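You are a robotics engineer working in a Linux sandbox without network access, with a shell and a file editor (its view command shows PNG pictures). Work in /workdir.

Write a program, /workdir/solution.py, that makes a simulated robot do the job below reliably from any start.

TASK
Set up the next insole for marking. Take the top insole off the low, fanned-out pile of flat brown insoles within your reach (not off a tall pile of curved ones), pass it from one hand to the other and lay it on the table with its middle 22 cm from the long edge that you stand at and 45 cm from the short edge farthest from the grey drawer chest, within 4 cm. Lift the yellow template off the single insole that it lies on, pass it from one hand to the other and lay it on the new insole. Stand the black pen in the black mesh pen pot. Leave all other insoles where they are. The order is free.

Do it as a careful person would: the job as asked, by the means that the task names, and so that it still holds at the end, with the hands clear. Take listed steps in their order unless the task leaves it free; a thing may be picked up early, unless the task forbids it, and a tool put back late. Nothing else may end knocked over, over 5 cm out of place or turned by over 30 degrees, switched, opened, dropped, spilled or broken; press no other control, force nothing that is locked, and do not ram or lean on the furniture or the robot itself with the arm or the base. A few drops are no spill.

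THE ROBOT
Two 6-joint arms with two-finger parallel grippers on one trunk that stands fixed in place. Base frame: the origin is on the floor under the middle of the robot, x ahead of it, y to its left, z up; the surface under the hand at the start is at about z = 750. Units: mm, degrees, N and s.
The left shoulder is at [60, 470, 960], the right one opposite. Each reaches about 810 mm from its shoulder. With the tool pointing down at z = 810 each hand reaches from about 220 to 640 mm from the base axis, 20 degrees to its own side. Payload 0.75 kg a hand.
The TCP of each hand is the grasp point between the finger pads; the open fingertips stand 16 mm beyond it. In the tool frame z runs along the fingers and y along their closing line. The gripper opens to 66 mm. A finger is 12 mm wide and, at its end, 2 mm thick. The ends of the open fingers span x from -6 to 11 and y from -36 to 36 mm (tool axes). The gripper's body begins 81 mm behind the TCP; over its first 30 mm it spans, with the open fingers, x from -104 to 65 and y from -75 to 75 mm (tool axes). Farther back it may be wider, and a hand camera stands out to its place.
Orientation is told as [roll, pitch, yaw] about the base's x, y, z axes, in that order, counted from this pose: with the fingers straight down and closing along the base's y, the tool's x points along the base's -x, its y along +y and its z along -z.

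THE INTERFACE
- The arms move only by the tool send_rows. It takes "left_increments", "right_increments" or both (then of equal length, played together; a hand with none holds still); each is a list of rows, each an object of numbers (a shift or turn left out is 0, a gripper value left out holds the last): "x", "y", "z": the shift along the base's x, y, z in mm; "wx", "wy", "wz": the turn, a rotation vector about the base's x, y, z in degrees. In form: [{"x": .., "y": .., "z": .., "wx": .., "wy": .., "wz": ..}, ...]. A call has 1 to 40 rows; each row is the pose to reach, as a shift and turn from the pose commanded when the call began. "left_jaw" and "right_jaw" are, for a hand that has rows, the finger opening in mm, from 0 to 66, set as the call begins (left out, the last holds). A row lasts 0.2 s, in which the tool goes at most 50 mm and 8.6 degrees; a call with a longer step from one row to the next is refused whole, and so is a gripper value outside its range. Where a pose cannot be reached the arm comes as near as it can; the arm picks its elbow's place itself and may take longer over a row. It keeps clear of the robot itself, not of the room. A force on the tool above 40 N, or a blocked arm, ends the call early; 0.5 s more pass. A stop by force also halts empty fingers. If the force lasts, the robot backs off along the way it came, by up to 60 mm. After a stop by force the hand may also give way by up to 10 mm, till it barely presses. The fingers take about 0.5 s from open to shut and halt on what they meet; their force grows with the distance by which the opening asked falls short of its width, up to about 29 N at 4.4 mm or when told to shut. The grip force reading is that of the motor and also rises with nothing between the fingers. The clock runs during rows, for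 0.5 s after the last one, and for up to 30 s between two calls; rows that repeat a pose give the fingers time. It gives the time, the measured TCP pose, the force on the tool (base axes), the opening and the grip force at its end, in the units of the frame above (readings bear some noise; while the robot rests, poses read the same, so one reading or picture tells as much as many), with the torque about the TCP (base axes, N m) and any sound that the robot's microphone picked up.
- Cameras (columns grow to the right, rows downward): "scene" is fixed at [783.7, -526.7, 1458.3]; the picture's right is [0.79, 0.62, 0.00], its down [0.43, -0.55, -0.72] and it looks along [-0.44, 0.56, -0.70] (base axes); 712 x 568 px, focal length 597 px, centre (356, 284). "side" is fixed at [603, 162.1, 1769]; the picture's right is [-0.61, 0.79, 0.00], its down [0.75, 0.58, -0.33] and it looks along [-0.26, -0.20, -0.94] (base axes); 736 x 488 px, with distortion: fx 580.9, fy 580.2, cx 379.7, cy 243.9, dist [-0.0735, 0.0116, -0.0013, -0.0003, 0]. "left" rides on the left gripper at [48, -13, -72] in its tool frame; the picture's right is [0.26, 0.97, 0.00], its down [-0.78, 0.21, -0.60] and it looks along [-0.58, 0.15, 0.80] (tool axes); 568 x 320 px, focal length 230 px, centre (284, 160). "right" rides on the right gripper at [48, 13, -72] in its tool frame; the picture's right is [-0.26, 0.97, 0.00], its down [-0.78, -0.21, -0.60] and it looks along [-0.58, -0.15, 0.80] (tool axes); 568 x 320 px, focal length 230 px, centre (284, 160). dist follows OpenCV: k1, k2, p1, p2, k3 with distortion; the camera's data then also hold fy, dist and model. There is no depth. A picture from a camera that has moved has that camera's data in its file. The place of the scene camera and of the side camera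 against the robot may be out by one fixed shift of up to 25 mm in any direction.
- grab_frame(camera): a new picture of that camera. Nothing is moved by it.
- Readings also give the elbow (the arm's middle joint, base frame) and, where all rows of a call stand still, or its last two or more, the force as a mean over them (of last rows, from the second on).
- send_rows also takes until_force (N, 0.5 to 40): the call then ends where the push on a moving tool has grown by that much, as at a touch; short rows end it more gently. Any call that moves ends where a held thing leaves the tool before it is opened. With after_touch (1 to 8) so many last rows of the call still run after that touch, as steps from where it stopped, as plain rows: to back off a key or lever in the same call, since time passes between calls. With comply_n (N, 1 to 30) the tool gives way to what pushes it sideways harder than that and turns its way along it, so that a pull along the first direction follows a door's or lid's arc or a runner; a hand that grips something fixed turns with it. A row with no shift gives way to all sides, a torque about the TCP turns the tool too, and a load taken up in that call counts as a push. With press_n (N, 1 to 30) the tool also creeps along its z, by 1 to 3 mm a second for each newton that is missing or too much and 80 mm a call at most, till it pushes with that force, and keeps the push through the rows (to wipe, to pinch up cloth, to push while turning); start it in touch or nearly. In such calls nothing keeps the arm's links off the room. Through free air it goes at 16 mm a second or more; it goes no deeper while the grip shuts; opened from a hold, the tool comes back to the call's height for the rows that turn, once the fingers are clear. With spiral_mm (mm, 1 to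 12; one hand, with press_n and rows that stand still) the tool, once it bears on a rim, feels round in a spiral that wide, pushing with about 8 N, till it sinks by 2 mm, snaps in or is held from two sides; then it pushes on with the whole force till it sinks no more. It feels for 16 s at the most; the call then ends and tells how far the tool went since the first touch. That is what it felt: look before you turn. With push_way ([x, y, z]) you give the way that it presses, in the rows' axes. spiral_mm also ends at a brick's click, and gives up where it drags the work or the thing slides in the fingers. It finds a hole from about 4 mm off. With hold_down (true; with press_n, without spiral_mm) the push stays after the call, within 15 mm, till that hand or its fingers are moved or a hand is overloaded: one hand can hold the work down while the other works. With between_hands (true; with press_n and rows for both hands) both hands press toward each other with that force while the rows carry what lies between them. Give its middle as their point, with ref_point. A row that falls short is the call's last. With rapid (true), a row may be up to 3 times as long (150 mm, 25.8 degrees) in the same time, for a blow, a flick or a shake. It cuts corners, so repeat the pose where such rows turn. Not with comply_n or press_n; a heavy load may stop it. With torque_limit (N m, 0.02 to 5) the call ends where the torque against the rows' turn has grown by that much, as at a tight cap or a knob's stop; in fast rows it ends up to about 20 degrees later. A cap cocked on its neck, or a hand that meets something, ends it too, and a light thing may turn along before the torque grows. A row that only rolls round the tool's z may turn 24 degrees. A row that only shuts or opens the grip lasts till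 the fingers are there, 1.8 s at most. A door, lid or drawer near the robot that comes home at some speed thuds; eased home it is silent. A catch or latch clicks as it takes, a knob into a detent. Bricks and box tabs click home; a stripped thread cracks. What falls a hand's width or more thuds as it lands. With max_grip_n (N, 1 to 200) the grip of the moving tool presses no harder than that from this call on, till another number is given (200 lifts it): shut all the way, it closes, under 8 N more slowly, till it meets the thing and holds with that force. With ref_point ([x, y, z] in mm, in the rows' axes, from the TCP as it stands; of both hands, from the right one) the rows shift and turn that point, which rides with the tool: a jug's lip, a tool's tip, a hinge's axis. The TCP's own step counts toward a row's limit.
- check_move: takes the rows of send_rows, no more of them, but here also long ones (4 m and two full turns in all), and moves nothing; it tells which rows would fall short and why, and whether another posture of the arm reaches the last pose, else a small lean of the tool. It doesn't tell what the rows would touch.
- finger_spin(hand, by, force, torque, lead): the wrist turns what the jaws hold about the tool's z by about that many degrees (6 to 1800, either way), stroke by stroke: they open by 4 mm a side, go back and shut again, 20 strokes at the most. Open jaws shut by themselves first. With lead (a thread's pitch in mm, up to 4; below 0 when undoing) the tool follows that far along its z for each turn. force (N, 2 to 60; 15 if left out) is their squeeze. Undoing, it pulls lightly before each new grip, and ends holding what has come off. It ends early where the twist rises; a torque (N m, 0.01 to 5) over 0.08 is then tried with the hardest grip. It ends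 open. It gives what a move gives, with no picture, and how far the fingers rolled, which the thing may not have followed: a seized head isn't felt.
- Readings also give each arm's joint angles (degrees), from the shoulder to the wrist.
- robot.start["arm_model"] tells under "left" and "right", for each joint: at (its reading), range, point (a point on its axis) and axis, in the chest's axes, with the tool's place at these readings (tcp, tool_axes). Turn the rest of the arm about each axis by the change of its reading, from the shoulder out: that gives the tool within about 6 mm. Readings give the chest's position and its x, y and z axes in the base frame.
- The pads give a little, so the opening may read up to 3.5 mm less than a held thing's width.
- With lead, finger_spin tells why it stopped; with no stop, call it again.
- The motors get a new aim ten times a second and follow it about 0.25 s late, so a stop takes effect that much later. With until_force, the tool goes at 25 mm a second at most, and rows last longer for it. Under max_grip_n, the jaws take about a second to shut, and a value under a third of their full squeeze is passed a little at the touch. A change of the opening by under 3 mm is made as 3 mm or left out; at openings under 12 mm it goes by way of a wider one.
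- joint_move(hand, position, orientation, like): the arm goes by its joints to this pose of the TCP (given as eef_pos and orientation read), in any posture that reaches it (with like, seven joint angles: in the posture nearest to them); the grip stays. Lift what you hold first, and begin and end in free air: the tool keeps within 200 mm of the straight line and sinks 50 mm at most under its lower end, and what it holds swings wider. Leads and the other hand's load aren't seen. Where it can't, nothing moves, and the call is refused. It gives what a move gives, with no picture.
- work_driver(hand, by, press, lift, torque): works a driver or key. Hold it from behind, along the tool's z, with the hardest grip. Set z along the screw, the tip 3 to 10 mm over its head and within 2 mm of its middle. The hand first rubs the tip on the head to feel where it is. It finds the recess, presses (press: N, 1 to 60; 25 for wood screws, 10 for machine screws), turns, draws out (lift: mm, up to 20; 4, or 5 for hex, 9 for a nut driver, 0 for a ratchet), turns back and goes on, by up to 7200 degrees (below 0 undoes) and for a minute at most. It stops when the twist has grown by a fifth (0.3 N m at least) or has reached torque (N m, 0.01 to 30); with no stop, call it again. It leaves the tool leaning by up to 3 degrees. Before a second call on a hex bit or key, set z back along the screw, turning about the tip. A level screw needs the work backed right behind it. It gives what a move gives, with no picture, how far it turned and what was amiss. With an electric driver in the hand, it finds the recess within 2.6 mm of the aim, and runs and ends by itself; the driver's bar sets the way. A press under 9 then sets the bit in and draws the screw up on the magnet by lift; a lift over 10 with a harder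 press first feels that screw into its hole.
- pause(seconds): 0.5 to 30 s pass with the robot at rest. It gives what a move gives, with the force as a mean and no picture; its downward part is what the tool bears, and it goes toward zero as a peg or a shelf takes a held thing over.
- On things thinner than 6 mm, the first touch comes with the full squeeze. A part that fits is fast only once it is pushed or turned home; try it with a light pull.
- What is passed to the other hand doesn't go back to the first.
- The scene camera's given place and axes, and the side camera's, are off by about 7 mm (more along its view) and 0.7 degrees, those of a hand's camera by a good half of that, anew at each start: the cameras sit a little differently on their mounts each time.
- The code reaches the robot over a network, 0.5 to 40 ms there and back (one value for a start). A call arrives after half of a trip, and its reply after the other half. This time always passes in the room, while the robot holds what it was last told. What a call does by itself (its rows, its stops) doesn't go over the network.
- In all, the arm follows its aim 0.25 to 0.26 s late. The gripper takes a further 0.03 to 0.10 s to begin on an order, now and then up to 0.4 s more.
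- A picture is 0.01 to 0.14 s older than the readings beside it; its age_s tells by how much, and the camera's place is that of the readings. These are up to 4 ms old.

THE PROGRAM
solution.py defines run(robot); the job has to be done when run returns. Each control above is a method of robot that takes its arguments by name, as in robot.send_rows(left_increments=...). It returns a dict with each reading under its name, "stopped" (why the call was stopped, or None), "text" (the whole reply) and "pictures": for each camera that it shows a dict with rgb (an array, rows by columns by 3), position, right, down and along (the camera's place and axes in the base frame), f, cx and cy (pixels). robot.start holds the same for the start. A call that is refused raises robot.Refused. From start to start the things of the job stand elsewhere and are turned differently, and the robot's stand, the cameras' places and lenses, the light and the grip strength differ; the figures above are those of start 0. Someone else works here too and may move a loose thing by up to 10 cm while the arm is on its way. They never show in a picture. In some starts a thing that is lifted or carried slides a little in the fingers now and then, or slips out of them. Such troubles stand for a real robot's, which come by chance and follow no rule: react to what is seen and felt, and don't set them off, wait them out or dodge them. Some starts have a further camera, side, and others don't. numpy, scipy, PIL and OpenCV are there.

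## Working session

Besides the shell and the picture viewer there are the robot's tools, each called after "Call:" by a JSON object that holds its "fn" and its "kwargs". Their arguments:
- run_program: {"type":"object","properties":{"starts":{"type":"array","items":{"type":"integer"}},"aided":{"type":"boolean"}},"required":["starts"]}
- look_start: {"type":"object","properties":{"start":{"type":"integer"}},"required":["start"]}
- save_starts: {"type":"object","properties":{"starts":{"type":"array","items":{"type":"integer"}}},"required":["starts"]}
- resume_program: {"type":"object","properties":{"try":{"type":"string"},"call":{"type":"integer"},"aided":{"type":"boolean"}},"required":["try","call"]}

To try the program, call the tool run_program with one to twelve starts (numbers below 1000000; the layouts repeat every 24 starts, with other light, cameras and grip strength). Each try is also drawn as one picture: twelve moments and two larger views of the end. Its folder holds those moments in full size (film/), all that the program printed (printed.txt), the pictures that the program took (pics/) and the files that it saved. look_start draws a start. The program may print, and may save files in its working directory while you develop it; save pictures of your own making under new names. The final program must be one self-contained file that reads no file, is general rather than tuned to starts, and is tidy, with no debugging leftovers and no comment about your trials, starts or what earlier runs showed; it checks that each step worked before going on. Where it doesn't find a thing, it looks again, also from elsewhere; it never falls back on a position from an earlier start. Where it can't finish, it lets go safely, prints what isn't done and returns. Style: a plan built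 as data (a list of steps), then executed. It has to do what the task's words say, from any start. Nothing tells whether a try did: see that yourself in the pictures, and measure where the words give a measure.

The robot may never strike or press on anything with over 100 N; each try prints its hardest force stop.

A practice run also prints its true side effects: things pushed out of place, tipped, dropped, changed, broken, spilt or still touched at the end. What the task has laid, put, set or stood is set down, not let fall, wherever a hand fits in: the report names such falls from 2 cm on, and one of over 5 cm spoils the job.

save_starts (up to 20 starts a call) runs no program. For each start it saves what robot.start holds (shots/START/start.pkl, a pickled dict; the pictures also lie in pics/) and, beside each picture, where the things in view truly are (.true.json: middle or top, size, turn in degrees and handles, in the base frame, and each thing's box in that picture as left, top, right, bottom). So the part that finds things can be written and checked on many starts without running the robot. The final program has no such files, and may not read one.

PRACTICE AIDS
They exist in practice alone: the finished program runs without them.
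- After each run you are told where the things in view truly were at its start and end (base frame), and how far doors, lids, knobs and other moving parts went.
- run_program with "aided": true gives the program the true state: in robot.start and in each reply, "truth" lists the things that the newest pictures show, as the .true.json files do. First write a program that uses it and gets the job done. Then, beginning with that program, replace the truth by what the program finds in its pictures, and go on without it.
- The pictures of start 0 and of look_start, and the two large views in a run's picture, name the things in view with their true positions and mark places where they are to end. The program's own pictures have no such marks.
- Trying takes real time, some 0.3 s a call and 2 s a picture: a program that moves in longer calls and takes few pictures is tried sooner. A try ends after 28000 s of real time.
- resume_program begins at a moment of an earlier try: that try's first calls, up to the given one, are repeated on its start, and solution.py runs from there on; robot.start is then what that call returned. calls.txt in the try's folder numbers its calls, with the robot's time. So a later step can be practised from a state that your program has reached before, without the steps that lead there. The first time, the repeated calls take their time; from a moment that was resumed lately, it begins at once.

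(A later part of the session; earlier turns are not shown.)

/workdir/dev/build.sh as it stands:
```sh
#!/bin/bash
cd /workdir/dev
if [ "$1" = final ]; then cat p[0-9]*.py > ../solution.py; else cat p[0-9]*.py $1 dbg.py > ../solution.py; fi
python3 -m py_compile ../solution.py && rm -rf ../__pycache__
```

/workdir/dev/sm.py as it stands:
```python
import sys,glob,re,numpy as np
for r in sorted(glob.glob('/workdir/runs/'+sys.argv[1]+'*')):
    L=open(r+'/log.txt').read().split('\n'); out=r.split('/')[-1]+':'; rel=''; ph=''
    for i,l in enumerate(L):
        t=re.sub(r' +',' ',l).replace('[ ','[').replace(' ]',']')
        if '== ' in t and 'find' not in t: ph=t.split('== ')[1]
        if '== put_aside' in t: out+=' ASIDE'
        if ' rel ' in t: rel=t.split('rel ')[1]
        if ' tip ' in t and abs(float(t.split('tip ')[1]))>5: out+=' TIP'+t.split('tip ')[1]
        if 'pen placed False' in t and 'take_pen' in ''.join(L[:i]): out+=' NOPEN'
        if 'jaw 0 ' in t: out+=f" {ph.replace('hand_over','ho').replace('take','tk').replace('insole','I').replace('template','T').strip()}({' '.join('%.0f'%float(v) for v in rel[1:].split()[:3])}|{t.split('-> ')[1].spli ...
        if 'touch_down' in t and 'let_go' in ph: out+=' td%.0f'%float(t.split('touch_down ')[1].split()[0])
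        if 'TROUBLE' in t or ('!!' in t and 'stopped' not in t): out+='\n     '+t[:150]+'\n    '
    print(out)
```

```bash
cd /workdir/dev && python3 sm.py 041 | cut -c1-210; grep -n "INJECT" -A200 ../runs/041_start3/log.txt | grep "INJECT\|jaw\|truth\|touch_down\|== take\|== lay\|== let_go\| tip " | sed -E 's/ +/ /g; s/\[ /[/g; s/ \]/]/g; s/ tem\(.*//' | cut -c1-110 | head -32
```

```text
041_start0: tk_pen(-51 1 14|8.2) td11 tk I(-48 -2 -0|50.7)
     [77 t=115] TROUBLE the left hand cannot reach that far
     ho I(-94 -1 -3|39.0) td4 tk T(-18 2 4|36.5) ho T(-89 1 1|39.0) td11
041_start1: tk_pen(-52 1 14|8.1) td14 tk I(-47 -2 -0|52.7) TIP19.6 ho I(-98 -1 -4|39.1) ho I(-98 -1 -4|0.0)
     [94 t=151] TROUBLE injected slip
     tk I(-50 -4 4|50.5) td14 tk T(-22 2 7|34.1) ho T(-88 -0 2|38.8) td10
041_start2: tk_pen(-52 1 13|8.1) td12 tk I(-48 -2 0|49.0) ho I(-98 -3 -4|39.6) td1 tk I(-49 -2 1|48.3) TIP7.7 td9 tk T(-22 2 7|34.3) ho T(-87 2 0|38.9) td9
041_start3: tk_pen(-52 2 13|8.0) td13 tk I(-47 -2 -0|53.4) ho I(-98 0 -2|39.7) ho I(-98 0 -2|0.0)
     [91 t=145] TROUBLE injected slip
     tk I(-48 -2 2|51.5) td9 tk T(-20 2 7|34.6) ho T(-89 1 -0|39.0) td8
041_start4: tk I(-50 -2 1|49.9) tk I(-50 -2 1|0.0)
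     [43 t=61] TROUBLE injected slip
     tk I(-49 -2 -0|50.8) ho I(-97 -2 -4|39.4) td0
041_start5: tk_pen(-53 1 14|8.3) td16 tk I(-48 -2 0|48.2) TIP19.0 ho I(-48 -2 0|0.0)
     [88 t=133] TROUBLE injected slip
     tk I(-50 -1 2|48.0) ho I(-99 -1 -4|39.3) td0 tk T(-21 1 7|34.5) ho T(-91 0 -1|39.0) TIP16.4 TIP9.5 td7
139:[87 t=135] INJECT drop E
141-[89 t=139] r jaw 66 -> 65.9 0.1 moved [-0.1 -0.4 0.1 -0.1 -0. -0.]
143-[91 t=145] r jaw 0 -> 0.0 5.5 moved [-0.9 -0.6 0.3 0. 0. -0.]
146-[92 t=147] r jaw None -> 0.0 4.9 moved [-0. -0.2 0.1 0. -0.1 -0.]
147-[93 t=150] r jaw 66 -> 65.9 0.0 moved [0.1 0.2 0.6 -0. -0.1 -0.1]
151-[97 t=159] l jaw None -> 65.9 0.2 moved [-1.4 0.2 0.2 -0.1 -0.2 0.1]
152-[98 t=161] l jaw 66 -> 65.9 0.1 moved [0. -0. 0.1 0. -0. 0.]
158-[100 t=164] truth ins(435,-32,756 y33 t0)
167-[100 t=164] == take insole
190-[118 t=184] touch_down 4.2 True [392.8 -63.8 771.8 8.4 -27.5 33.8] steps 2.9/5 4.1/8 4.1/10 4.2/-6
193-[120 t=186] r jaw 0 -> 51.5 8.3 moved [0.7 -1.1 0.5 -0.2 -0. 0.]
196-[121 t=189] == lay_insole
197-[122 t=189] truth ins(436,-30,811 y34 t0)
203-[122 t=189] tip -0.2
207-[126 t=196] truth ins(475,-41,778 y5 t0)
213-[126 t=196] tip 0.1
215-[127 t=198] == let_go insole 
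217-[132 t=204] touch_down 9.2 True [421.9 -44.7 771.9 1.9 -28.7 6.7] steps 4.2/5 8.7/4 9.0/8 9.1/13 9.2/-5
218-[133 t=206] r jaw 66 -> 65.9 0.1 moved [-0.1 0.4 0.1 0.3 0. -0.2]
224-[137 t=213] truth ins(474,-37,756 y6 t0)
243-[142 t=222] == take template
260-[156 t=236] touch_down 4.9 True [303.8 132.2 773.8 3.8 4.2 -3.3] steps 2.8/4 4.3/7 5.4/11 4.9/-3
261-[157 t=236] truth ins(474,-37,756 y6 t0)
264-[158 t=238] l jaw 0 -> 34.6 32.9 moved [0.1 0.2 1.6 0.1 -0. 0.]
269-[162 t=244] truth ins(474,-37,756 y6 t0)
275-[162 t=244] tip -0.2
278-[165 t=250] truth ins(474,-37,756 y6 t0)
287-[170 t=256] r jaw 0 -> 39.0 33.6 moved [0.5 0.9 0.6 -0. -0. -0.1]
288-[171 t=259] l jaw 66 -> 65.6 0.0 moved [2.1 0.1 -0.9 -0. -0.3 0.2]
292-[174 t=266] == lay_template
293-[175 t=266] truth ins(474,-37,756 y6 t0)
299-[175 t=266] tip 0.7
```

```bash
cd /workdir/dev && for s in 1 5; do grep "l jaw 0" -A24 ../runs/041_start$s/log.txt | head -25 | grep -v "fit ins" | sed -E 's/ +/ /g; s/\[ /[/g; s/ \]/]/g; s/ pen\(.*//; s/err .* op/op/' | cut -c1-110; echo; done; for r in ../runs/02[08]_start1 ../runs/02[08]_start5; do [ -d $r ] && echo $r $(grep " tip " $r/log.txt | awk '{print $NF}'); done
```

```text
[70 t=104] l jaw 0 -> 52.7 7.4 moved [1.4 0.3 1. -0. -0.1 -0.2]
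[71 t=107] l move 55 -> [417.7 206.1 862.4 6.4 5.6 0.8] op 47.7
[71 t=107] == hand_over insole
[72 t=108] l move 0 -> [418.4 204. 861.8 6.1 5.5 0.9] op 46.5
[73 t=110] l move 147 -> [381.4 61.9 862. 6.7 6.4 10.4] op 46.2
[74 t=111] l move 27 -> [381.4 61.9 829.1 6.7 6.4 10.4] op 46.2
[75 t=111] truth ins(417,76,806 y12 t19) tem(365,75,759 y-5 t3)
[75 t=111] tip 19.6
[76 t=115] l move 45 -> [382.1 62.3 784.6 8.5 12. 10.2] op 46.2
[77 t=117] l move 43 -> [379.9 61.9 827.3 9.1 4.6 10.8] op 46.2
[78 t=117] truth ins(422,74,817 y9 t4) tem(365,75,759 y-5 t3)
[78 t=117] tip -0.4
[79 t=122] r move 388 -> [236.3 -30.2 927.8 5.6 -45. 8.7] op 66.0
[80 t=124] r move 84 -> [263.3 41.3 890.7 5.6 -45. 8.7] op 66.0
[81 t=124] truth ins(422,74,818 y9 t4) tem(365,75,759 y-5 t3)

[76 t=109] l jaw 0 -> 48.2 9.9 moved [1.3 0.1 0.7 0. -0.3 -0.1]
[77 t=112] l move 55 -> [417.3 206.3 862.6 7.3 5.4 0.3] op 47.5
[77 t=112] == hand_over insole
[78 t=114] l move 0 -> [419.3 204.5 866.1 7.2 5.1 0.4] op 46.1
[79 t=116] l move 150 -> [382.8 58.7 866.2 6.9 6.7 20.1] op 45.9
[80 t=117] l move 28 -> [382.8 58.7 829.2 6.9 6.7 20.1] op 45.9
[81 t=117] truth ins(419,78,805 y22 t19) tem(365,75,759 y-5 t3)
[81 t=117] tip 19.0
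[82 t=120] l move 43 -> [382.9 59.4 786.1 7.2 12.3 20.] op 45.8
[83 t=123] l move 43 -> [380.6 58.6 828.6 8.5 4.9 20.7] op 45.8
[84 t=123] truth ins(422,76,820 y20 t4) tem(365,75,759 y-5 t3)
[84 t=123] tip -3.5
[84 t=123] INJECT drop D
[85 t=125] l move 0 -> [381.4 56.6 828.5 8.7 3.6 19.9] op 45.8
[86 t=127] l jaw 66 -> 65.8 0.1 moved [-0.5 -0.4 0.6 0.1 -0.2 -0.]
```

```bash
cd /workdir/dev && ./build.sh final && cmp ../solution.py ../runs/040_start2400/solution.py && echo "identical to the build of run 040"
```

```text
identical to the build of run 040
```

Call:
{"fn": "run_program", "kwargs": {"starts": [2401,2403,2405,2407,2409,2411,2413,2415,2417,2419,2421,2423]}}

```text
start 2401: the program ran to its end; ended at 247 s after 159 calls; force stops 0; side effects: none; picture: runs/042_start2401/film.png
truly, at the start (base frame, mm): right insole middle [460.0, 211.0, 796.0], turned 0.0 degrees; table marking spot top [550.0, -70.0, 750.0], turned -90.0 degrees; left marking template middle [365.0, 75.0, 759.0], turned -5.0 degrees; pen middle [374.0, -142.0, 755.0], turned -63.0 degrees; pen pot middle [554.0, -266.0, 799.0], turned -175.0 degrees; left insole middle [401.0, 97.0, 755.0], turned -3.0 degrees; left insole middle [460.0, 214.0, 790.0], turned 0.0 degrees; left insole middle [460.0, 219.0, 784.0], turned 0.0 degrees; left insole middle [460.0, 226.0, 778.0], turned 0.0 degrees; left insole middle [460.0, 233.0, 773.0], turned 0.0 degrees; left insole middle [460.0, 240.0, 767.0], turned 0.0 degrees; left insole middle [460.0, 247.0, 761.0], turned 0.0 degrees; left insole middle [460.0, 254.0, 756.0], turned 0.0 degrees
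truly, at the end (base frame, mm): right insole middle [515.0, -103.0, 756.0], turned 14.0 degrees; table marking spot top [550.0, -70.0, 750.0], turned -90.0 degrees; left marking template middle [519.0, -99.0, 760.0], turned 13.0 degrees; pen middle [561.0, -271.0, 816.0], turned -19.0 degrees; pen pot middle [554.0, -266.0, 799.0], turned -175.0 degrees; left insole middle [400.0, 88.0, 755.0], turned -2.0 degrees; left insole middle [460.0, 213.0, 790.0], turned 0.0 degrees; wedge insole middle [726.0, -32.0, 790.0], turned -100.0 degrees; wedge insole middle [737.0, -38.0, 812.0], turned -102.0 degrees; left insole middle [460.0, 219.0, 784.0], turned 0.0 degrees; left insole middle [460.0, 226.0, 779.0], turned 0.0 degrees; left insole middle [460.0, 233.0, 773.0], turned 0.0 degrees; left insole middle [460.0, 240.0, 767.0], turned 0.0 degrees; left insole middle [460.0, 247.0, 761.0], turned 0.0 degrees; wedge insole middle [733.0, -31.0, 797.0], turned -101.0 degrees; left insole middle [460.0, 254.0, 756.0], turned 0.0 degrees
All done.

start 2403: the program ran to its end; ended at 240 s after 158 calls; force stops 0; side effects: none; picture: runs/042_start2403/film.png
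truly, at the start (base frame, mm): right insole middle [410.0, 261.0, 796.0], turned 0.0 degrees; table marking spot top [500.0, -20.0, 750.0], turned -90.0 degrees; left marking template middle [315.0, 125.0, 759.0], turned -5.0 degrees; pen middle [324.0, -92.0, 755.0], turned -63.0 degrees; pen pot middle [486.0, -268.0, 799.0], turned 95.0 degrees; left insole middle [351.0, 147.0, 755.0], turned -3.0 degrees; left insole middle [410.0, 264.0, 790.0], turned 0.0 degrees; left insole middle [410.0, 269.0, 784.0], turned 0.0 degrees; left insole middle [410.0, 276.0, 778.0], turned 0.0 degrees; left insole middle [410.0, 283.0, 773.0], turned 0.0 degrees; left insole middle [410.0, 290.0, 767.0], turned 0.0 degrees; left insole middle [410.0, 297.0, 761.0], turned 0.0 degrees; left insole middle [410.0, 304.0, 756.0], turned 0.0 degrees; paper slip middle [675.0, -110.0, 751.0], its own corners [[638.0, -85.0, 750.0], [638.0, -135.0, 750.0], [712.0, -135.0, 750.0], [712.0, -85.0, 750.0]], 100% lying open; wedge insole middle [700.0, 9.0, 835.0], turned -103.0 degrees; wedge insole middle [709.0, 3.0, 842.0], turned -103.0 degrees
truly, at the end (base frame, mm): right insole middle [465.0, -43.0, 756.0], turned 11.0 degrees; table marking spot top [500.0, -20.0, 750.0], turned -90.0 degrees; left marking template middle [473.0, -40.0, 761.0], turned 9.0 degrees; pen middle [506.0, -277.0, 824.0], turned -12.0 degrees; pen pot middle [486.0, -268.0, 799.0], turned 95.0 degrees; left insole middle [350.0, 142.0, 755.0], turned -2.0 degrees; left insole middle [410.0, 264.0, 790.0], turned 0.0 degrees; left insole middle [410.0, 269.0, 784.0], turned 0.0 degrees; left insole middle [410.0, 276.0, 779.0], turned 0.0 degrees; left insole middle [410.0, 283.0, 773.0],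 turned 0.0 degrees; left insole middle [410.0, 290.0, 767.0], turned 0.0 degrees; left insole middle [410.0, 297.0, 761.0], turned 0.0 degrees; left insole middle [410.0, 304.0, 756.0], turned 0.0 degrees; wedge insole middle [676.0, 18.0, 790.0], turned -100.0 degrees; wedge insole middle [687.0, 12.0, 812.0], turned -102.0 degrees; wedge insole middle [683.0, 19.0, 797.0], turned -101.0 degrees
All done.

start 2405: the program ran to its end; ended at 246 s after 166 calls; force stops 0; side effects: none; picture: runs/042_start2405/film.png
truly, at the start (base frame, mm): right insole middle [460.0, 211.0, 796.0], turned 0.0 degrees; table marking spot top [550.0, -70.0, 750.0], turned -90.0 degrees; left marking template middle [365.0, 75.0, 759.0], turned -5.0 degrees; pen middle [374.0, -142.0, 755.0], turned -63.0 degrees; pen pot middle [523.0, -317.0, 799.0], turned 134.0 degrees; left insole middle [401.0, 97.0, 755.0], turned -3.0 degrees; left insole middle [460.0, 214.0, 790.0], turned 0.0 degrees; left insole middle [460.0, 219.0, 784.0], turned 0.0 degrees; left insole middle [460.0, 226.0, 778.0], turned 0.0 degrees; left insole middle [460.0, 233.0, 773.0], turned 0.0 degrees; left insole middle [460.0, 240.0, 767.0], turned 0.0 degrees; left insole middle [460.0, 247.0, 761.0], turned 0.0 degrees; left insole middle [460.0, 254.0, 756.0], turned 0.0 degrees
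truly, at the end (base frame, mm): right insole middle [530.0, -106.0, 756.0], turned 11.0 degrees; table marking spot top [550.0, -70.0, 750.0], turned -90.0 degrees; left marking template middle [538.0, -101.0, 761.0], turned 10.0 degrees; pen middle [528.0, -323.0, 816.0], turned -26.0 degrees; pen pot middle [523.0, -317.0, 799.0], turned 134.0 degrees; left insole middle [401.0, 91.0, 755.0], turned -2.0 degrees; wedge insole middle [737.0, -38.0, 812.0], turned -102.0 degrees; wedge insole middle [726.0, -32.0, 790.0], turned -100.0 degrees; wedge insole middle [750.0, -41.0, 835.0], turned -103.0 degrees; wedge insole middle [733.0, -31.0, 797.0], turned -101.0 degrees; wedge insole middle [744.0, -36.0, 820.0], turned -101.0 degrees; left insole middle [460.0, 214.0, 790.0], turned 0.0 degrees; wedge insole middle [740.0, -34.0, 805.0], turned -98.0 degrees; wedge insole middle [722.0, -21.0, 774.0], turned -98.0 degrees; wedge insole middle [752.0, -44.0, 828.0], turned -100.0 degrees; left insole middle [460.0, 219.0, 784.0], turned 0.0 degrees
All done.

start 2407: the program ran to its end; ended at 241 s after 164 calls; force stops 0; side effects: none; picture: runs/042_start2407/film.png
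truly, at the start (base frame, mm): right insole middle [510.0, 261.0, 796.0], turned 0.0 degrees; table marking spot top [600.0, -20.0, 750.0], turned -90.0 degrees; left marking template middle [415.0, 125.0, 759.0], turned -5.0 degrees; pen middle [424.0, -92.0, 755.0], turned -63.0 degrees; pen pot middle [637.0, -217.0, 799.0], turned -39.0 degrees; left insole middle [451.0, 147.0, 755.0], turned -3.0 degrees; left insole middle [510.0, 264.0, 790.0], turned 0.0 degrees; left insole middle [510.0, 269.0, 784.0], turned 0.0 degrees; left insole middle [510.0, 276.0, 778.0], turned 0.0 degrees; left insole middle [510.0, 283.0, 773.0], turned 0.0 degrees; left insole middle [510.0, 290.0, 767.0], turned 0.0 degrees; left insole middle [510.0, 297.0, 761.0], turned 0.0 degrees; left insole middle [510.0, 304.0, 756.0], turned 0.0 degrees
truly, at the end (base frame, mm): right insole middle [573.0, -41.0, 756.0], turned 10.0 degrees; table marking spot top [600.0, -20.0, 750.0], turned -90.0 degrees; left marking template middle [577.0, -39.0, 760.0], turned 10.0 degrees; pen middle [645.0, -216.0, 816.0], turned -1.0 degrees; pen pot middle [637.0, -217.0, 799.0], turned -39.0 degrees; left insole middle [451.0, 141.0, 755.0], turned 0.0 degrees; left insole middle [510.0, 264.0, 790.0], turned 0.0 degrees; left insole middle [510.0, 269.0, 784.0], turned 0.0 degrees; left insole middle [510.0, 276.0, 779.0], turned 0.0 degrees; left insole middle [510.0, 283.0, 773.0], turned 0.0 degrees; left insole middle [510.0, 290.0, 767.0], turned 0.0 degrees; left insole middle [510.0, 297.0, 761.0], turned 0.0 degrees; wedge insole middle [776.0, 18.0, 790.0], turned -100.0 degrees; wedge insole middle [787.0, 12.0, 812.0], turned -102.0 degrees; left insole middle [510.0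, 304.0, 756.0], turned 0.0 degrees; wedge insole middle [783.0, 19.0, 797.0], turned -101.0 degrees
All done.

start 2409: the program ran to its end; ended at 289 s after 187 calls; force stops 0; side effects: none; picture: runs/042_start2409/film.png
truly, at the start (base frame, mm): right insole middle [410.0, 161.0, 796.0], turned 0.0 degrees; table marking spot top [500.0, -120.0, 750.0], turned -90.0 degrees; left marking template middle [315.0, 25.0, 759.0], turned -5.0 degrees; pen middle [324.0, -192.0, 755.0], turned -63.0 degrees; pen pot middle [574.0, -342.0, 799.0], turned -176.0 degrees; left insole middle [351.0, 47.0, 755.0], turned -3.0 degrees; left insole middle [410.0, 164.0, 790.0], turned 0.0 degrees; left insole middle [410.0, 169.0, 784.0], turned 0.0 degrees; left insole middle [410.0, 176.0, 778.0], turned 0.0 degrees; left insole middle [410.0, 183.0, 773.0], turned 0.0 degrees; left insole middle [410.0, 190.0, 767.0], turned 0.0 degrees; left insole middle [410.0, 197.0, 761.0], turned 0.0 degrees; left insole middle [410.0, 204.0, 756.0], turned 0.0 degrees
truly, at the end (base frame, mm): right insole middle [478.0, -154.0, 756.0], turned 13.0 degrees; table marking spot top [500.0, -120.0, 750.0], turned -90.0 degrees; left marking template middle [486.0, -151.0, 761.0], turned 11.0 degrees; pen middle [580.0, -347.0, 815.0], turned -24.0 degrees; pen pot middle [574.0, -342.0, 799.0], turned -176.0 degrees; left insole middle [350.0, 39.0, 755.0], turned -3.0 degrees; wedge insole middle [676.0, -82.0, 790.0], turned -100.0 degrees; wedge insole middle [687.0, -88.0, 812.0], turned -102.0 degrees; wedge insole middle [683.0, -81.0, 797.0], turned -101.0 degrees; wedge insole middle [700.0, -91.0, 835.0], turned -103.0 degrees;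 wedge insole middle [694.0, -86.0, 820.0], turned -101.0 degrees; wedge insole middle [672.0, -71.0, 774.0], turned -98.0 degrees; wedge insole middle [690.0, -84.0, 805.0], turned -98.0 degrees; wedge insole middle [702.0, -94.0, 828.0], turned -100.0 degrees; wedge insole middle [680.0, -79.0, 782.0], turned -96.0 degrees; wedge insole middle [709.0, -97.0, 842.0], turned -103.0 degrees
Trying to lay the insole on the marking place: the right hand has not got where it was sent
All done.

start 2411: the program ran to its end; ended at 410 s after 261 calls; force stops 0; side effects: none; picture: runs/042_start2411/film.png
truly, at the start (base frame, mm): right insole middle [510.0, 161.0, 796.0], turned 0.0 degrees; table marking spot top [600.0, -120.0, 750.0], turned -90.0 degrees; left marking template middle [415.0, 25.0, 759.0], turned -5.0 degrees; pen middle [424.0, -192.0, 755.0], turned -63.0 degrees; pen pot middle [556.0, -324.0, 799.0], turned -87.0 degrees; left insole middle [451.0, 47.0, 755.0], turned -3.0 degrees; left insole middle [510.0, 164.0, 790.0], turned 0.0 degrees; left insole middle [510.0, 169.0, 784.0], turned 0.0 degrees; left insole middle [510.0, 176.0, 778.0], turned 0.0 degrees; left insole middle [510.0, 183.0, 773.0], turned 0.0 degrees; left insole middle [510.0, 190.0, 767.0], turned 0.0 degrees; left insole middle [510.0, 197.0, 761.0], turned 0.0 degrees; left insole middle [510.0, 204.0, 756.0], turned 0.0 degrees
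truly, at the end (base frame, mm): right insole middle [507.0, 158.0, 797.0], turned 0.0 degrees; table marking spot top [600.0, -120.0, 750.0], turned -90.0 degrees; left marking template middle [415.0, 25.0, 759.0], turned -5.0 degrees; pen middle [564.0, -327.0, 816.0], turned -34.0 degrees; pen pot middle [556.0, -324.0, 799.0], turned -87.0 degrees; left insole middle [511.0, 197.0, 761.0], turned 0.0 degrees; left insole middle [511.0, 204.0, 756.0], turned 0.0 degrees; left insole middle [511.0, 189.0, 767.0], turned 0.0 degrees; left insole middle [512.0, 182.0, 773.0], turned 0.0 degrees; left insole middle [513.0, 174.0, 779.0], turned 0.0 degrees; left insole middle [515.0, 162.0, 790.0], turned 0.0 degrees; left insole middle [515.0, 167.0, 784.0], turned 0.0 degrees
Trying to lay the insole on the marking place: the insole is not in the left hand
Trying to lay the insole on the marking place: the insole is not in the left hand
Trying to lay the insole on the marking place: the insole is not in the left hand
Trying to lay the insole on the marking place: the insole is not in the left hand
Trying to lay the insole on the marking place: the insole is not in the left hand
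Trying to lay the insole on the marking place: the insole is not in the left hand
Not done: lay the insole on the marking place; lay the template on the insole

start 2413: the program ran to its end; ended at 248 s after 165 calls; force stops 0; side effects: none; picture: runs/042_start2413/film.png
truly, at the start (base frame, mm): right insole middle [410.0, 261.0, 796.0], turned 0.0 degrees; table marking spot top [500.0, -20.0, 750.0], turned -90.0 degrees; left marking template middle [315.0, 125.0, 759.0], turned -5.0 degrees; pen middle [324.0, -92.0, 755.0], turned -63.0 degrees; pen pot middle [490.0, -174.0, 799.0], turned -145.0 degrees; left insole middle [351.0, 147.0, 755.0], turned -3.0 degrees; left insole middle [410.0, 264.0, 790.0], turned 0.0 degrees; left insole middle [410.0, 269.0, 784.0], turned 0.0 degrees; left insole middle [410.0, 276.0, 778.0], turned 0.0 degrees; left insole middle [410.0, 283.0, 773.0], turned 0.0 degrees; left insole middle [410.0, 290.0, 767.0], turned 0.0 degrees; left insole middle [410.0, 297.0, 761.0], turned 0.0 degrees; left insole middle [410.0, 304.0, 756.0], turned 0.0 degrees
truly, at the end (base frame, mm): right insole middle [483.0, -42.0, 756.0], turned 13.0 degrees; table marking spot top [500.0, -20.0, 750.0], turned -90.0 degrees; left marking template middle [488.0, -37.0, 760.0], turned 12.0 degrees; pen middle [497.0, -178.0, 816.0], turned -7.0 degrees; pen pot middle [490.0, -174.0, 799.0], turned -145.0 degrees; left insole middle [351.0, 139.0, 755.0], turned -2.0 degrees; left insole middle [410.0, 263.0, 790.0], turned 0.0 degrees; left insole middle [410.0, 269.0, 784.0], turned 0.0 degrees; left insole middle [410.0, 276.0, 779.0], turned 0.0 degrees; left insole middle [410.0, 283.0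, 773.0], turned 0.0 degrees; left insole middle [410.0, 290.0, 767.0], turned 0.0 degrees; left insole middle [410.0, 297.0, 761.0], turned 0.0 degrees; left insole middle [410.0, 304.0, 756.0], turned 0.0 degrees; wedge insole middle [676.0, 18.0, 790.0], turned -100.0 degrees; wedge insole middle [687.0, 12.0, 812.0], turned -102.0 degrees; wedge insole middle [683.0, 19.0, 797.0], turned -101.0 degrees
All done.

start 2415: the program ran to its end; ended at 250 s after 164 calls; force stops 0; side effects: none; picture: runs/042_start2415/film.png
truly, at the start (base frame, mm): right insole middle [560.0, 261.0, 796.0], turned 0.0 degrees; table marking spot top [650.0, -20.0, 750.0], turned -90.0 degrees; left marking template middle [465.0, 125.0, 759.0], turned -5.0 degrees; pen middle [474.0, -92.0, 755.0], turned -63.0 degrees; pen pot middle [620.0, -240.0, 799.0], turned 108.0 degrees
truly, at the end (base frame, mm): right insole middle [609.0, -50.0, 756.0], turned 11.0 degrees; table marking spot top [650.0, -20.0, 750.0], turned -90.0 degrees; left marking template middle [616.0, -48.0, 761.0], turned 10.0 degrees; pen middle [627.0, -239.0, 815.0], turned -8.0 degrees; pen pot middle [620.0, -240.0, 799.0], turned 108.0 degrees; left insole middle [501.0, 140.0, 755.0], turned -2.0 degrees; left insole middle [560.0, 264.0, 790.0], turned 0.0 degrees; left insole middle [560.0, 269.0, 784.0], turned 0.0 degrees; left insole middle [560.0, 276.0, 779.0], turned 0.0 degrees; left insole middle [560.0, 283.0, 773.0], turned 0.0 degrees; left insole middle [560.0, 290.0, 767.0], turned 0.0 degrees; left insole middle [560.0, 297.0, 761.0], turned 0.0 degrees; left insole middle [560.0, 304.0, 756.0], turned 0.0 degrees; wedge insole middle [826.0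, 18.0, 790.0], turned -100.0 degrees; paper slip middle [825.0, -110.0, 751.0], its own corners [[788.0, -85.0, 750.0], [788.0, -135.0, 750.0], [862.0, -135.0, 750.0], [862.0, -85.0, 750.0]], 100% lying open; wedge insole middle [837.0, 12.0, 812.0], turned -102.0 degrees
All done.

start 2417: the program ran to its end; ended at 240 s after 160 calls; force stops 0; side effects: none; picture: runs/042_start2417/film.png
truly, at the start (base frame, mm): right insole middle [510.0, 311.0, 796.0], turned 0.0 degrees; table marking spot top [600.0, 30.0, 750.0], turned -90.0 degrees; left marking template middle [415.0, 175.0, 759.0], turned -5.0 degrees; pen middle [424.0, -42.0, 755.0], turned -63.0 degrees; pen pot middle [604.0, -214.0, 799.0], turned 108.0 degrees; left insole middle [451.0, 197.0, 755.0], turned -3.0 degrees; left insole middle [510.0, 314.0, 790.0], turned 0.0 degrees; left insole middle [510.0, 319.0, 784.0], turned 0.0 degrees; left insole middle [510.0, 326.0, 778.0], turned 0.0 degrees; left insole middle [510.0, 333.0, 773.0], turned 0.0 degrees; left insole middle [510.0, 340.0, 767.0], turned 0.0 degrees; left insole middle [510.0, 347.0, 761.0], turned 0.0 degrees; left insole middle [510.0, 354.0, 756.0], turned 0.0 degrees
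truly, at the end (base frame, mm): right insole middle [572.0, 5.0, 756.0], turned 9.0 degrees; table marking spot top [600.0, 30.0, 750.0], turned -90.0 degrees; left marking template middle [575.0, 7.0, 760.0], turned 9.0 degrees; pen middle [609.0, -208.0, 816.0], turned 23.0 degrees; pen pot middle [604.0, -214.0, 799.0], turned 108.0 degrees; left insole middle [451.0, 191.0, 755.0], turned -2.0 degrees; left insole middle [510.0, 315.0, 790.0], turned 0.0 degrees; left insole middle [510.0, 319.0, 784.0], turned 0.0 degrees; left insole middle [510.0, 326.0, 779.0], turned 0.0 degrees; left insole middle [510.0, 333.0, 773.0], turned 0.0 degrees; left insole middle [510.0, 340.0, 767.0], turned 0.0 degrees; left insole middle [510.0, 347.0, 761.0], turned 0.0 degrees; left insole middle [510.0, 354.0, 756.0], turned 0.0 degrees; wedge insole middle [776.0, 68.0, 790.0], turned -100.0 degrees; paper slip middle [775.0, -60.0, 751.0], its own corners [[738.0, -35.0, 750.0], [738.0, -85.0, 750.0], [812.0, -85.0, 750.0], [812.0, -35.0, 750.0]], 100% lying open; wedge insole middle [787.0, 62.0, 812.0], turned -102.0 degrees
All done.

start 2419: the program ran to its end; ended at 256 s after 173 calls; force stops 0; side effects: none; picture: runs/042_start2419/film.png
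truly, at the start (base frame, mm): right insole middle [560.0, 211.0, 796.0], turned 0.0 degrees; table marking spot top [650.0, -70.0, 750.0], turned -90.0 degrees; left marking template middle [465.0, 75.0, 759.0], turned -5.0 degrees; pen middle [474.0, -142.0, 755.0], turned -63.0 degrees; pen pot middle [662.0, -287.0, 799.0], turned 73.0 degrees
truly, at the end (base frame, mm): right insole middle [609.0, -103.0, 756.0], turned 10.0 degrees; table marking spot top [650.0, -70.0, 750.0], turned -90.0 degrees; left marking template middle [616.0, -98.0, 761.0], turned 9.0 degrees; pen middle [669.0, -291.0, 816.0], turned -10.0 degrees; pen pot middle [662.0, -287.0, 799.0], turned 73.0 degrees; left insole middle [501.0, 91.0, 755.0], turned -1.0 degrees; wedge insole middle [826.0, -32.0, 790.0], turned -100.0 degrees; wedge insole middle [837.0, -38.0, 812.0], turned -102.0 degrees; wedge insole middle [833.0, -31.0, 797.0], turned -101.0 degrees; wedge insole middle [822.0, -21.0, 774.0], turned -98.0 degrees; wedge insole middle [844.0, -36.0, 820.0], turned -101.0 degrees; paper slip middle [825.0, -160.0, 751.0], its own corners [[788.0, -135.0, 750.0], [788.0, -185.0, 750.0], [862.0, -185.0, 750.0], [862.0, -135.0, 750.0]], 100% lying open; wedge insole middle [850.0, -41.0, 835.0], turned -103.0 degrees; wedge insole middle [830.0, -29.0, 782.0], turned -96.0 degrees; wedge insole middle [840.0, -34.0, 805.0], turned -98.0 degrees; wedge insole middle [819.0, -20.0, 759.0], turned -97.0 degrees
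All done.

start 2421: the program ran to its end; ended at 242 s after 163 calls; force stops 0; side effects: none; picture: runs/042_start2421/film.png
truly, at the start (base frame, mm): right insole middle [510.0, 311.0, 796.0], turned 0.0 degrees; table marking spot top [600.0, 30.0, 750.0], turned -90.0 degrees; left marking template middle [415.0, 175.0, 759.0], turned -5.0 degrees; pen middle [424.0, -42.0, 755.0], turned -63.0 degrees; pen pot middle [543.0, -199.0, 799.0], turned -131.0 degrees; left insole middle [451.0, 197.0, 755.0], turned -3.0 degrees; left insole middle [510.0, 314.0, 790.0], turned 0.0 degrees; left insole middle [510.0, 319.0, 784.0], turned 0.0 degrees; left insole middle [510.0, 326.0, 778.0], turned 0.0 degrees; left insole middle [510.0, 333.0, 773.0], turned 0.0 degrees; left insole middle [510.0, 340.0, 767.0], turned 0.0 degrees
truly, at the end (base frame, mm): right insole middle [572.0, 12.0, 756.0], turned 8.0 degrees; table marking spot top [600.0, 30.0, 750.0], turned -90.0 degrees; left marking template middle [579.0, 17.0, 761.0], turned 8.0 degrees; pen middle [551.0, -201.0, 816.0], turned -4.0 degrees; pen pot middle [543.0, -199.0, 799.0], turned -131.0 degrees; left insole middle [451.0, 190.0, 755.0], turned -1.0 degrees; left insole middle [510.0, 313.0, 790.0], turned 0.0 degrees; left insole middle [510.0, 318.0, 784.0], turned 0.0 degrees; left insole middle [510.0, 325.0, 779.0], turned 0.0 degrees; left insole middle [510.0, 333.0, 773.0], turned 0.0 degrees; left insole middle [510.0, 340.0, 767.0], turned 0.0 degrees; left insole middle [510.0, 347.0, 761.0], turned 0.0 degrees; left insole middle [510.0, 354.0, 756.0], turned 0.0 degrees; wedge insole middle [776.0, 68.0, 790.0], turned -100.0 degrees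; wedge insole middle [787.0, 62.0, 812.0], turned -102.0 degrees; paper slip middle [775.0, -60.0, 751.0], its own corners [[738.0, -35.0, 750.0], [738.0, -85.0, 750.0], [812.0, -85.0, 750.0], [812.0, -35.0, 750.0]], 100% lying open
All done.

start 2423: the program ran to its end; ended at 249 s after 165 calls; force stops 0; side effects: none; picture: runs/042_start2423/film.png
truly, at the start (base frame, mm): right insole middle [410.0, 261.0, 796.0], turned 0.0 degrees; table marking spot top [500.0, -20.0, 750.0], turned -90.0 degrees; left marking template middle [315.0, 125.0, 759.0], turned -5.0 degrees; pen middle [324.0, -92.0, 755.0], turned -63.0 degrees; pen pot middle [515.0, -254.0, 799.0], turned -2.0 degrees; left insole middle [351.0, 147.0, 755.0], turned -3.0 degrees; left insole middle [410.0, 264.0, 790.0], turned 0.0 degrees; left insole middle [410.0, 269.0, 784.0], turned 0.0 degrees; left insole middle [410.0, 276.0, 778.0], turned 0.0 degrees; left insole middle [410.0, 283.0, 773.0], turned 0.0 degrees; left insole middle [410.0, 290.0, 767.0], turned 0.0 degrees; left insole middle [410.0, 297.0, 761.0], turned 0.0 degrees; left insole middle [410.0, 304.0, 756.0], turned 0.0 degrees; wedge insole middle [700.0, 9.0, 835.0], turned -103.0 degrees; wedge insole middle [687.0, 12.0, 812.0], turned -102.0 degrees; wedge insole middle [694.0, 14.0, 820.0], turned -101.0 degrees
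truly, at the end (base frame, mm): right insole middle [458.0, -67.0, 756.0], turned 10.0 degrees; table marking spot top [500.0, -20.0, 750.0], turned -90.0 degrees; left marking template middle [462.0, -64.0, 760.0], turned 8.0 degrees; pen middle [523.0, -257.0, 815.0], turned -36.0 degrees; pen pot middle [515.0, -254.0, 799.0], turned -2.0 degrees; left insole middle [351.0, 140.0, 755.0], turned 0.0 degrees; left insole middle [410.0, 263.0, 790.0], turned 0.0 degrees; left insole middle [410.0, 268.0, 784.0], turned 0.0 degrees; left insole middle [410.0, 276.0, 779.0], turned 0.0 degrees; left insole middle [410.0, 283.0, 773.0], turned 0.0 degrees; left insole middle [410.0, 290.0, 767.0], turned 0.0 degrees; left insole middle [410.0, 297.0, 761.0], turned 0.0 degrees; left insole middle [410.0, 304.0, 756.0], turned 0.0 degrees; wedge insole middle [676.0, 18.0, 790.0], turned -100.0 degrees; wedge insole middle [687.0, 12.0, 812.0], turned -102.0 degrees; wedge insole middle [683.0, 19.0, 797.0], turned -101.0 degrees
All done.
```

```bash
cd /workdir/dev && cp ../solution.py final_042.py && ./build.sh "" && echo dev
```

```text
dev
```

Call:
{"fn": "run_program", "kwargs": {"starts": [2411,2409], "aided": true}}

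```text
start 2411: the program ran to its end; ended at 403 s after 254 calls; force stops 0; side effects: none; picture: runs/043_start2411/film.png
truly, at the start (base frame, mm): right insole middle [510.0, 161.0, 796.0], turned 0.0 degrees; table marking spot top [600.0, -120.0, 750.0], turned -90.0 degrees; left marking template middle [415.0, 25.0, 759.0], turned -5.0 degrees; pen middle [424.0, -192.0, 755.0], turned -63.0 degrees; pen pot middle [556.0, -324.0, 799.0], turned -87.0 degrees; left insole middle [451.0, 47.0, 755.0], turned -3.0 degrees; left insole middle [510.0, 164.0, 790.0], turned 0.0 degrees; left insole middle [510.0, 169.0, 784.0], turned 0.0 degrees; left insole middle [510.0, 176.0, 778.0], turned 0.0 degrees; left insole middle [510.0, 183.0, 773.0], turned 0.0 degrees; left insole middle [510.0, 190.0, 767.0], turned 0.0 degrees; left insole middle [510.0, 197.0, 761.0], turned 0.0 degrees; left insole middle [510.0, 204.0, 756.0], turned 0.0 degrees
truly, at the end (base frame, mm): right insole middle [510.0, 159.0, 796.0], turned 1.0 degrees; table marking spot top [600.0, -120.0, 750.0], turned -90.0 degrees; left marking template middle [415.0, 25.0, 759.0], turned -5.0 degrees; pen middle [578.0, -331.0, 825.0], turned -21.0 degrees; pen pot middle [556.0, -324.0, 799.0], turned -87.0 degrees; left insole middle [511.0, 197.0, 761.0], turned 0.0 degrees; left insole middle [511.0, 204.0, 756.0], turned 0.0 degrees; left insole middle [511.0, 190.0, 767.0], turned 0.0 degrees; left insole middle [511.0, 182.0, 773.0], turned 0.0 degrees; left insole middle [512.0, 165.0, 790.0], turned -1.0 degrees; left insole middle [511.0, 174.0, 778.0], turned 0.0 degrees; left insole middle [512.0, 169.0, 784.0], turned -1.0 degrees
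Trying to lay the insole on the marking place: the insole is not in the left hand
Trying to lay the insole on the marking place: the insole is not in the left hand
Trying to lay the insole on the marking place: the insole is not in the left hand
Trying to lay the insole on the marking place: the insole is not in the left hand
Trying to lay the insole on the marking place: the insole is not in the left hand
Trying to lay the insole on the marking place: the insole is not in the left hand
Not done: lay the insole on the marking place; lay the template on the insole
calls 254 pics 55 t 403.2

start 2409: the program ran to its end; ended at 252 s after 163 calls; force stops 0; side effects: none; picture: runs/043_start2409/film.png
truly, at the start (base frame, mm): right insole middle [410.0, 161.0, 796.0], turned 0.0 degrees; table marking spot top [500.0, -120.0, 750.0], turned -90.0 degrees; left marking template middle [315.0, 25.0, 759.0], turned -5.0 degrees; pen middle [324.0, -192.0, 755.0], turned -63.0 degrees; pen pot middle [574.0, -342.0, 799.0], turned -176.0 degrees; left insole middle [351.0, 47.0, 755.0], turned -3.0 degrees; left insole middle [410.0, 164.0, 790.0], turned 0.0 degrees; left insole middle [410.0, 169.0, 784.0], turned 0.0 degrees; left insole middle [410.0, 176.0, 778.0], turned 0.0 degrees; left insole middle [410.0, 183.0, 773.0], turned 0.0 degrees; left insole middle [410.0, 190.0, 767.0], turned 0.0 degrees; left insole middle [410.0, 197.0, 761.0], turned 0.0 degrees; left insole middle [410.0, 204.0, 756.0], turned 0.0 degrees
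truly, at the end (base frame, mm): right insole middle [469.0, -155.0, 756.0], turned 10.0 degrees; table marking spot top [500.0, -120.0, 750.0], turned -90.0 degrees; left marking template middle [476.0, -154.0, 761.0], turned 10.0 degrees; pen middle [581.0, -346.0, 815.0], turned -25.0 degrees; pen pot middle [574.0, -342.0, 799.0], turned -176.0 degrees; left insole middle [351.0, 41.0, 755.0], turned -2.0 degrees; wedge insole middle [687.0, -88.0, 812.0], turned -102.0 degrees; wedge insole middle [676.0, -82.0, 790.0], turned -100.0 degrees; wedge insole middle [683.0, -81.0, 797.0], turned -101.0 degrees; wedge insole middle [700.0, -91.0, 835.0], turned -103.0 degrees; wedge insole middle [694.0, -86.0, 820.0], turned -101.0 degrees; wedge insole middle [672.0, -71.0, 774.0], turned -98.0 degrees; wedge insole middle [690.0, -84.0, 805.0], turned -98.0 degrees; wedge insole middle [702.0, -94.0, 828.0], turned -100.0 degrees; wedge insole middle [680.0, -79.0, 782.0], turned -96.0 degrees; wedge insole middle [709.0, -97.0, 842.0], turned -103.0 degrees
All done.
calls 163 pics 54 t 250.9
```

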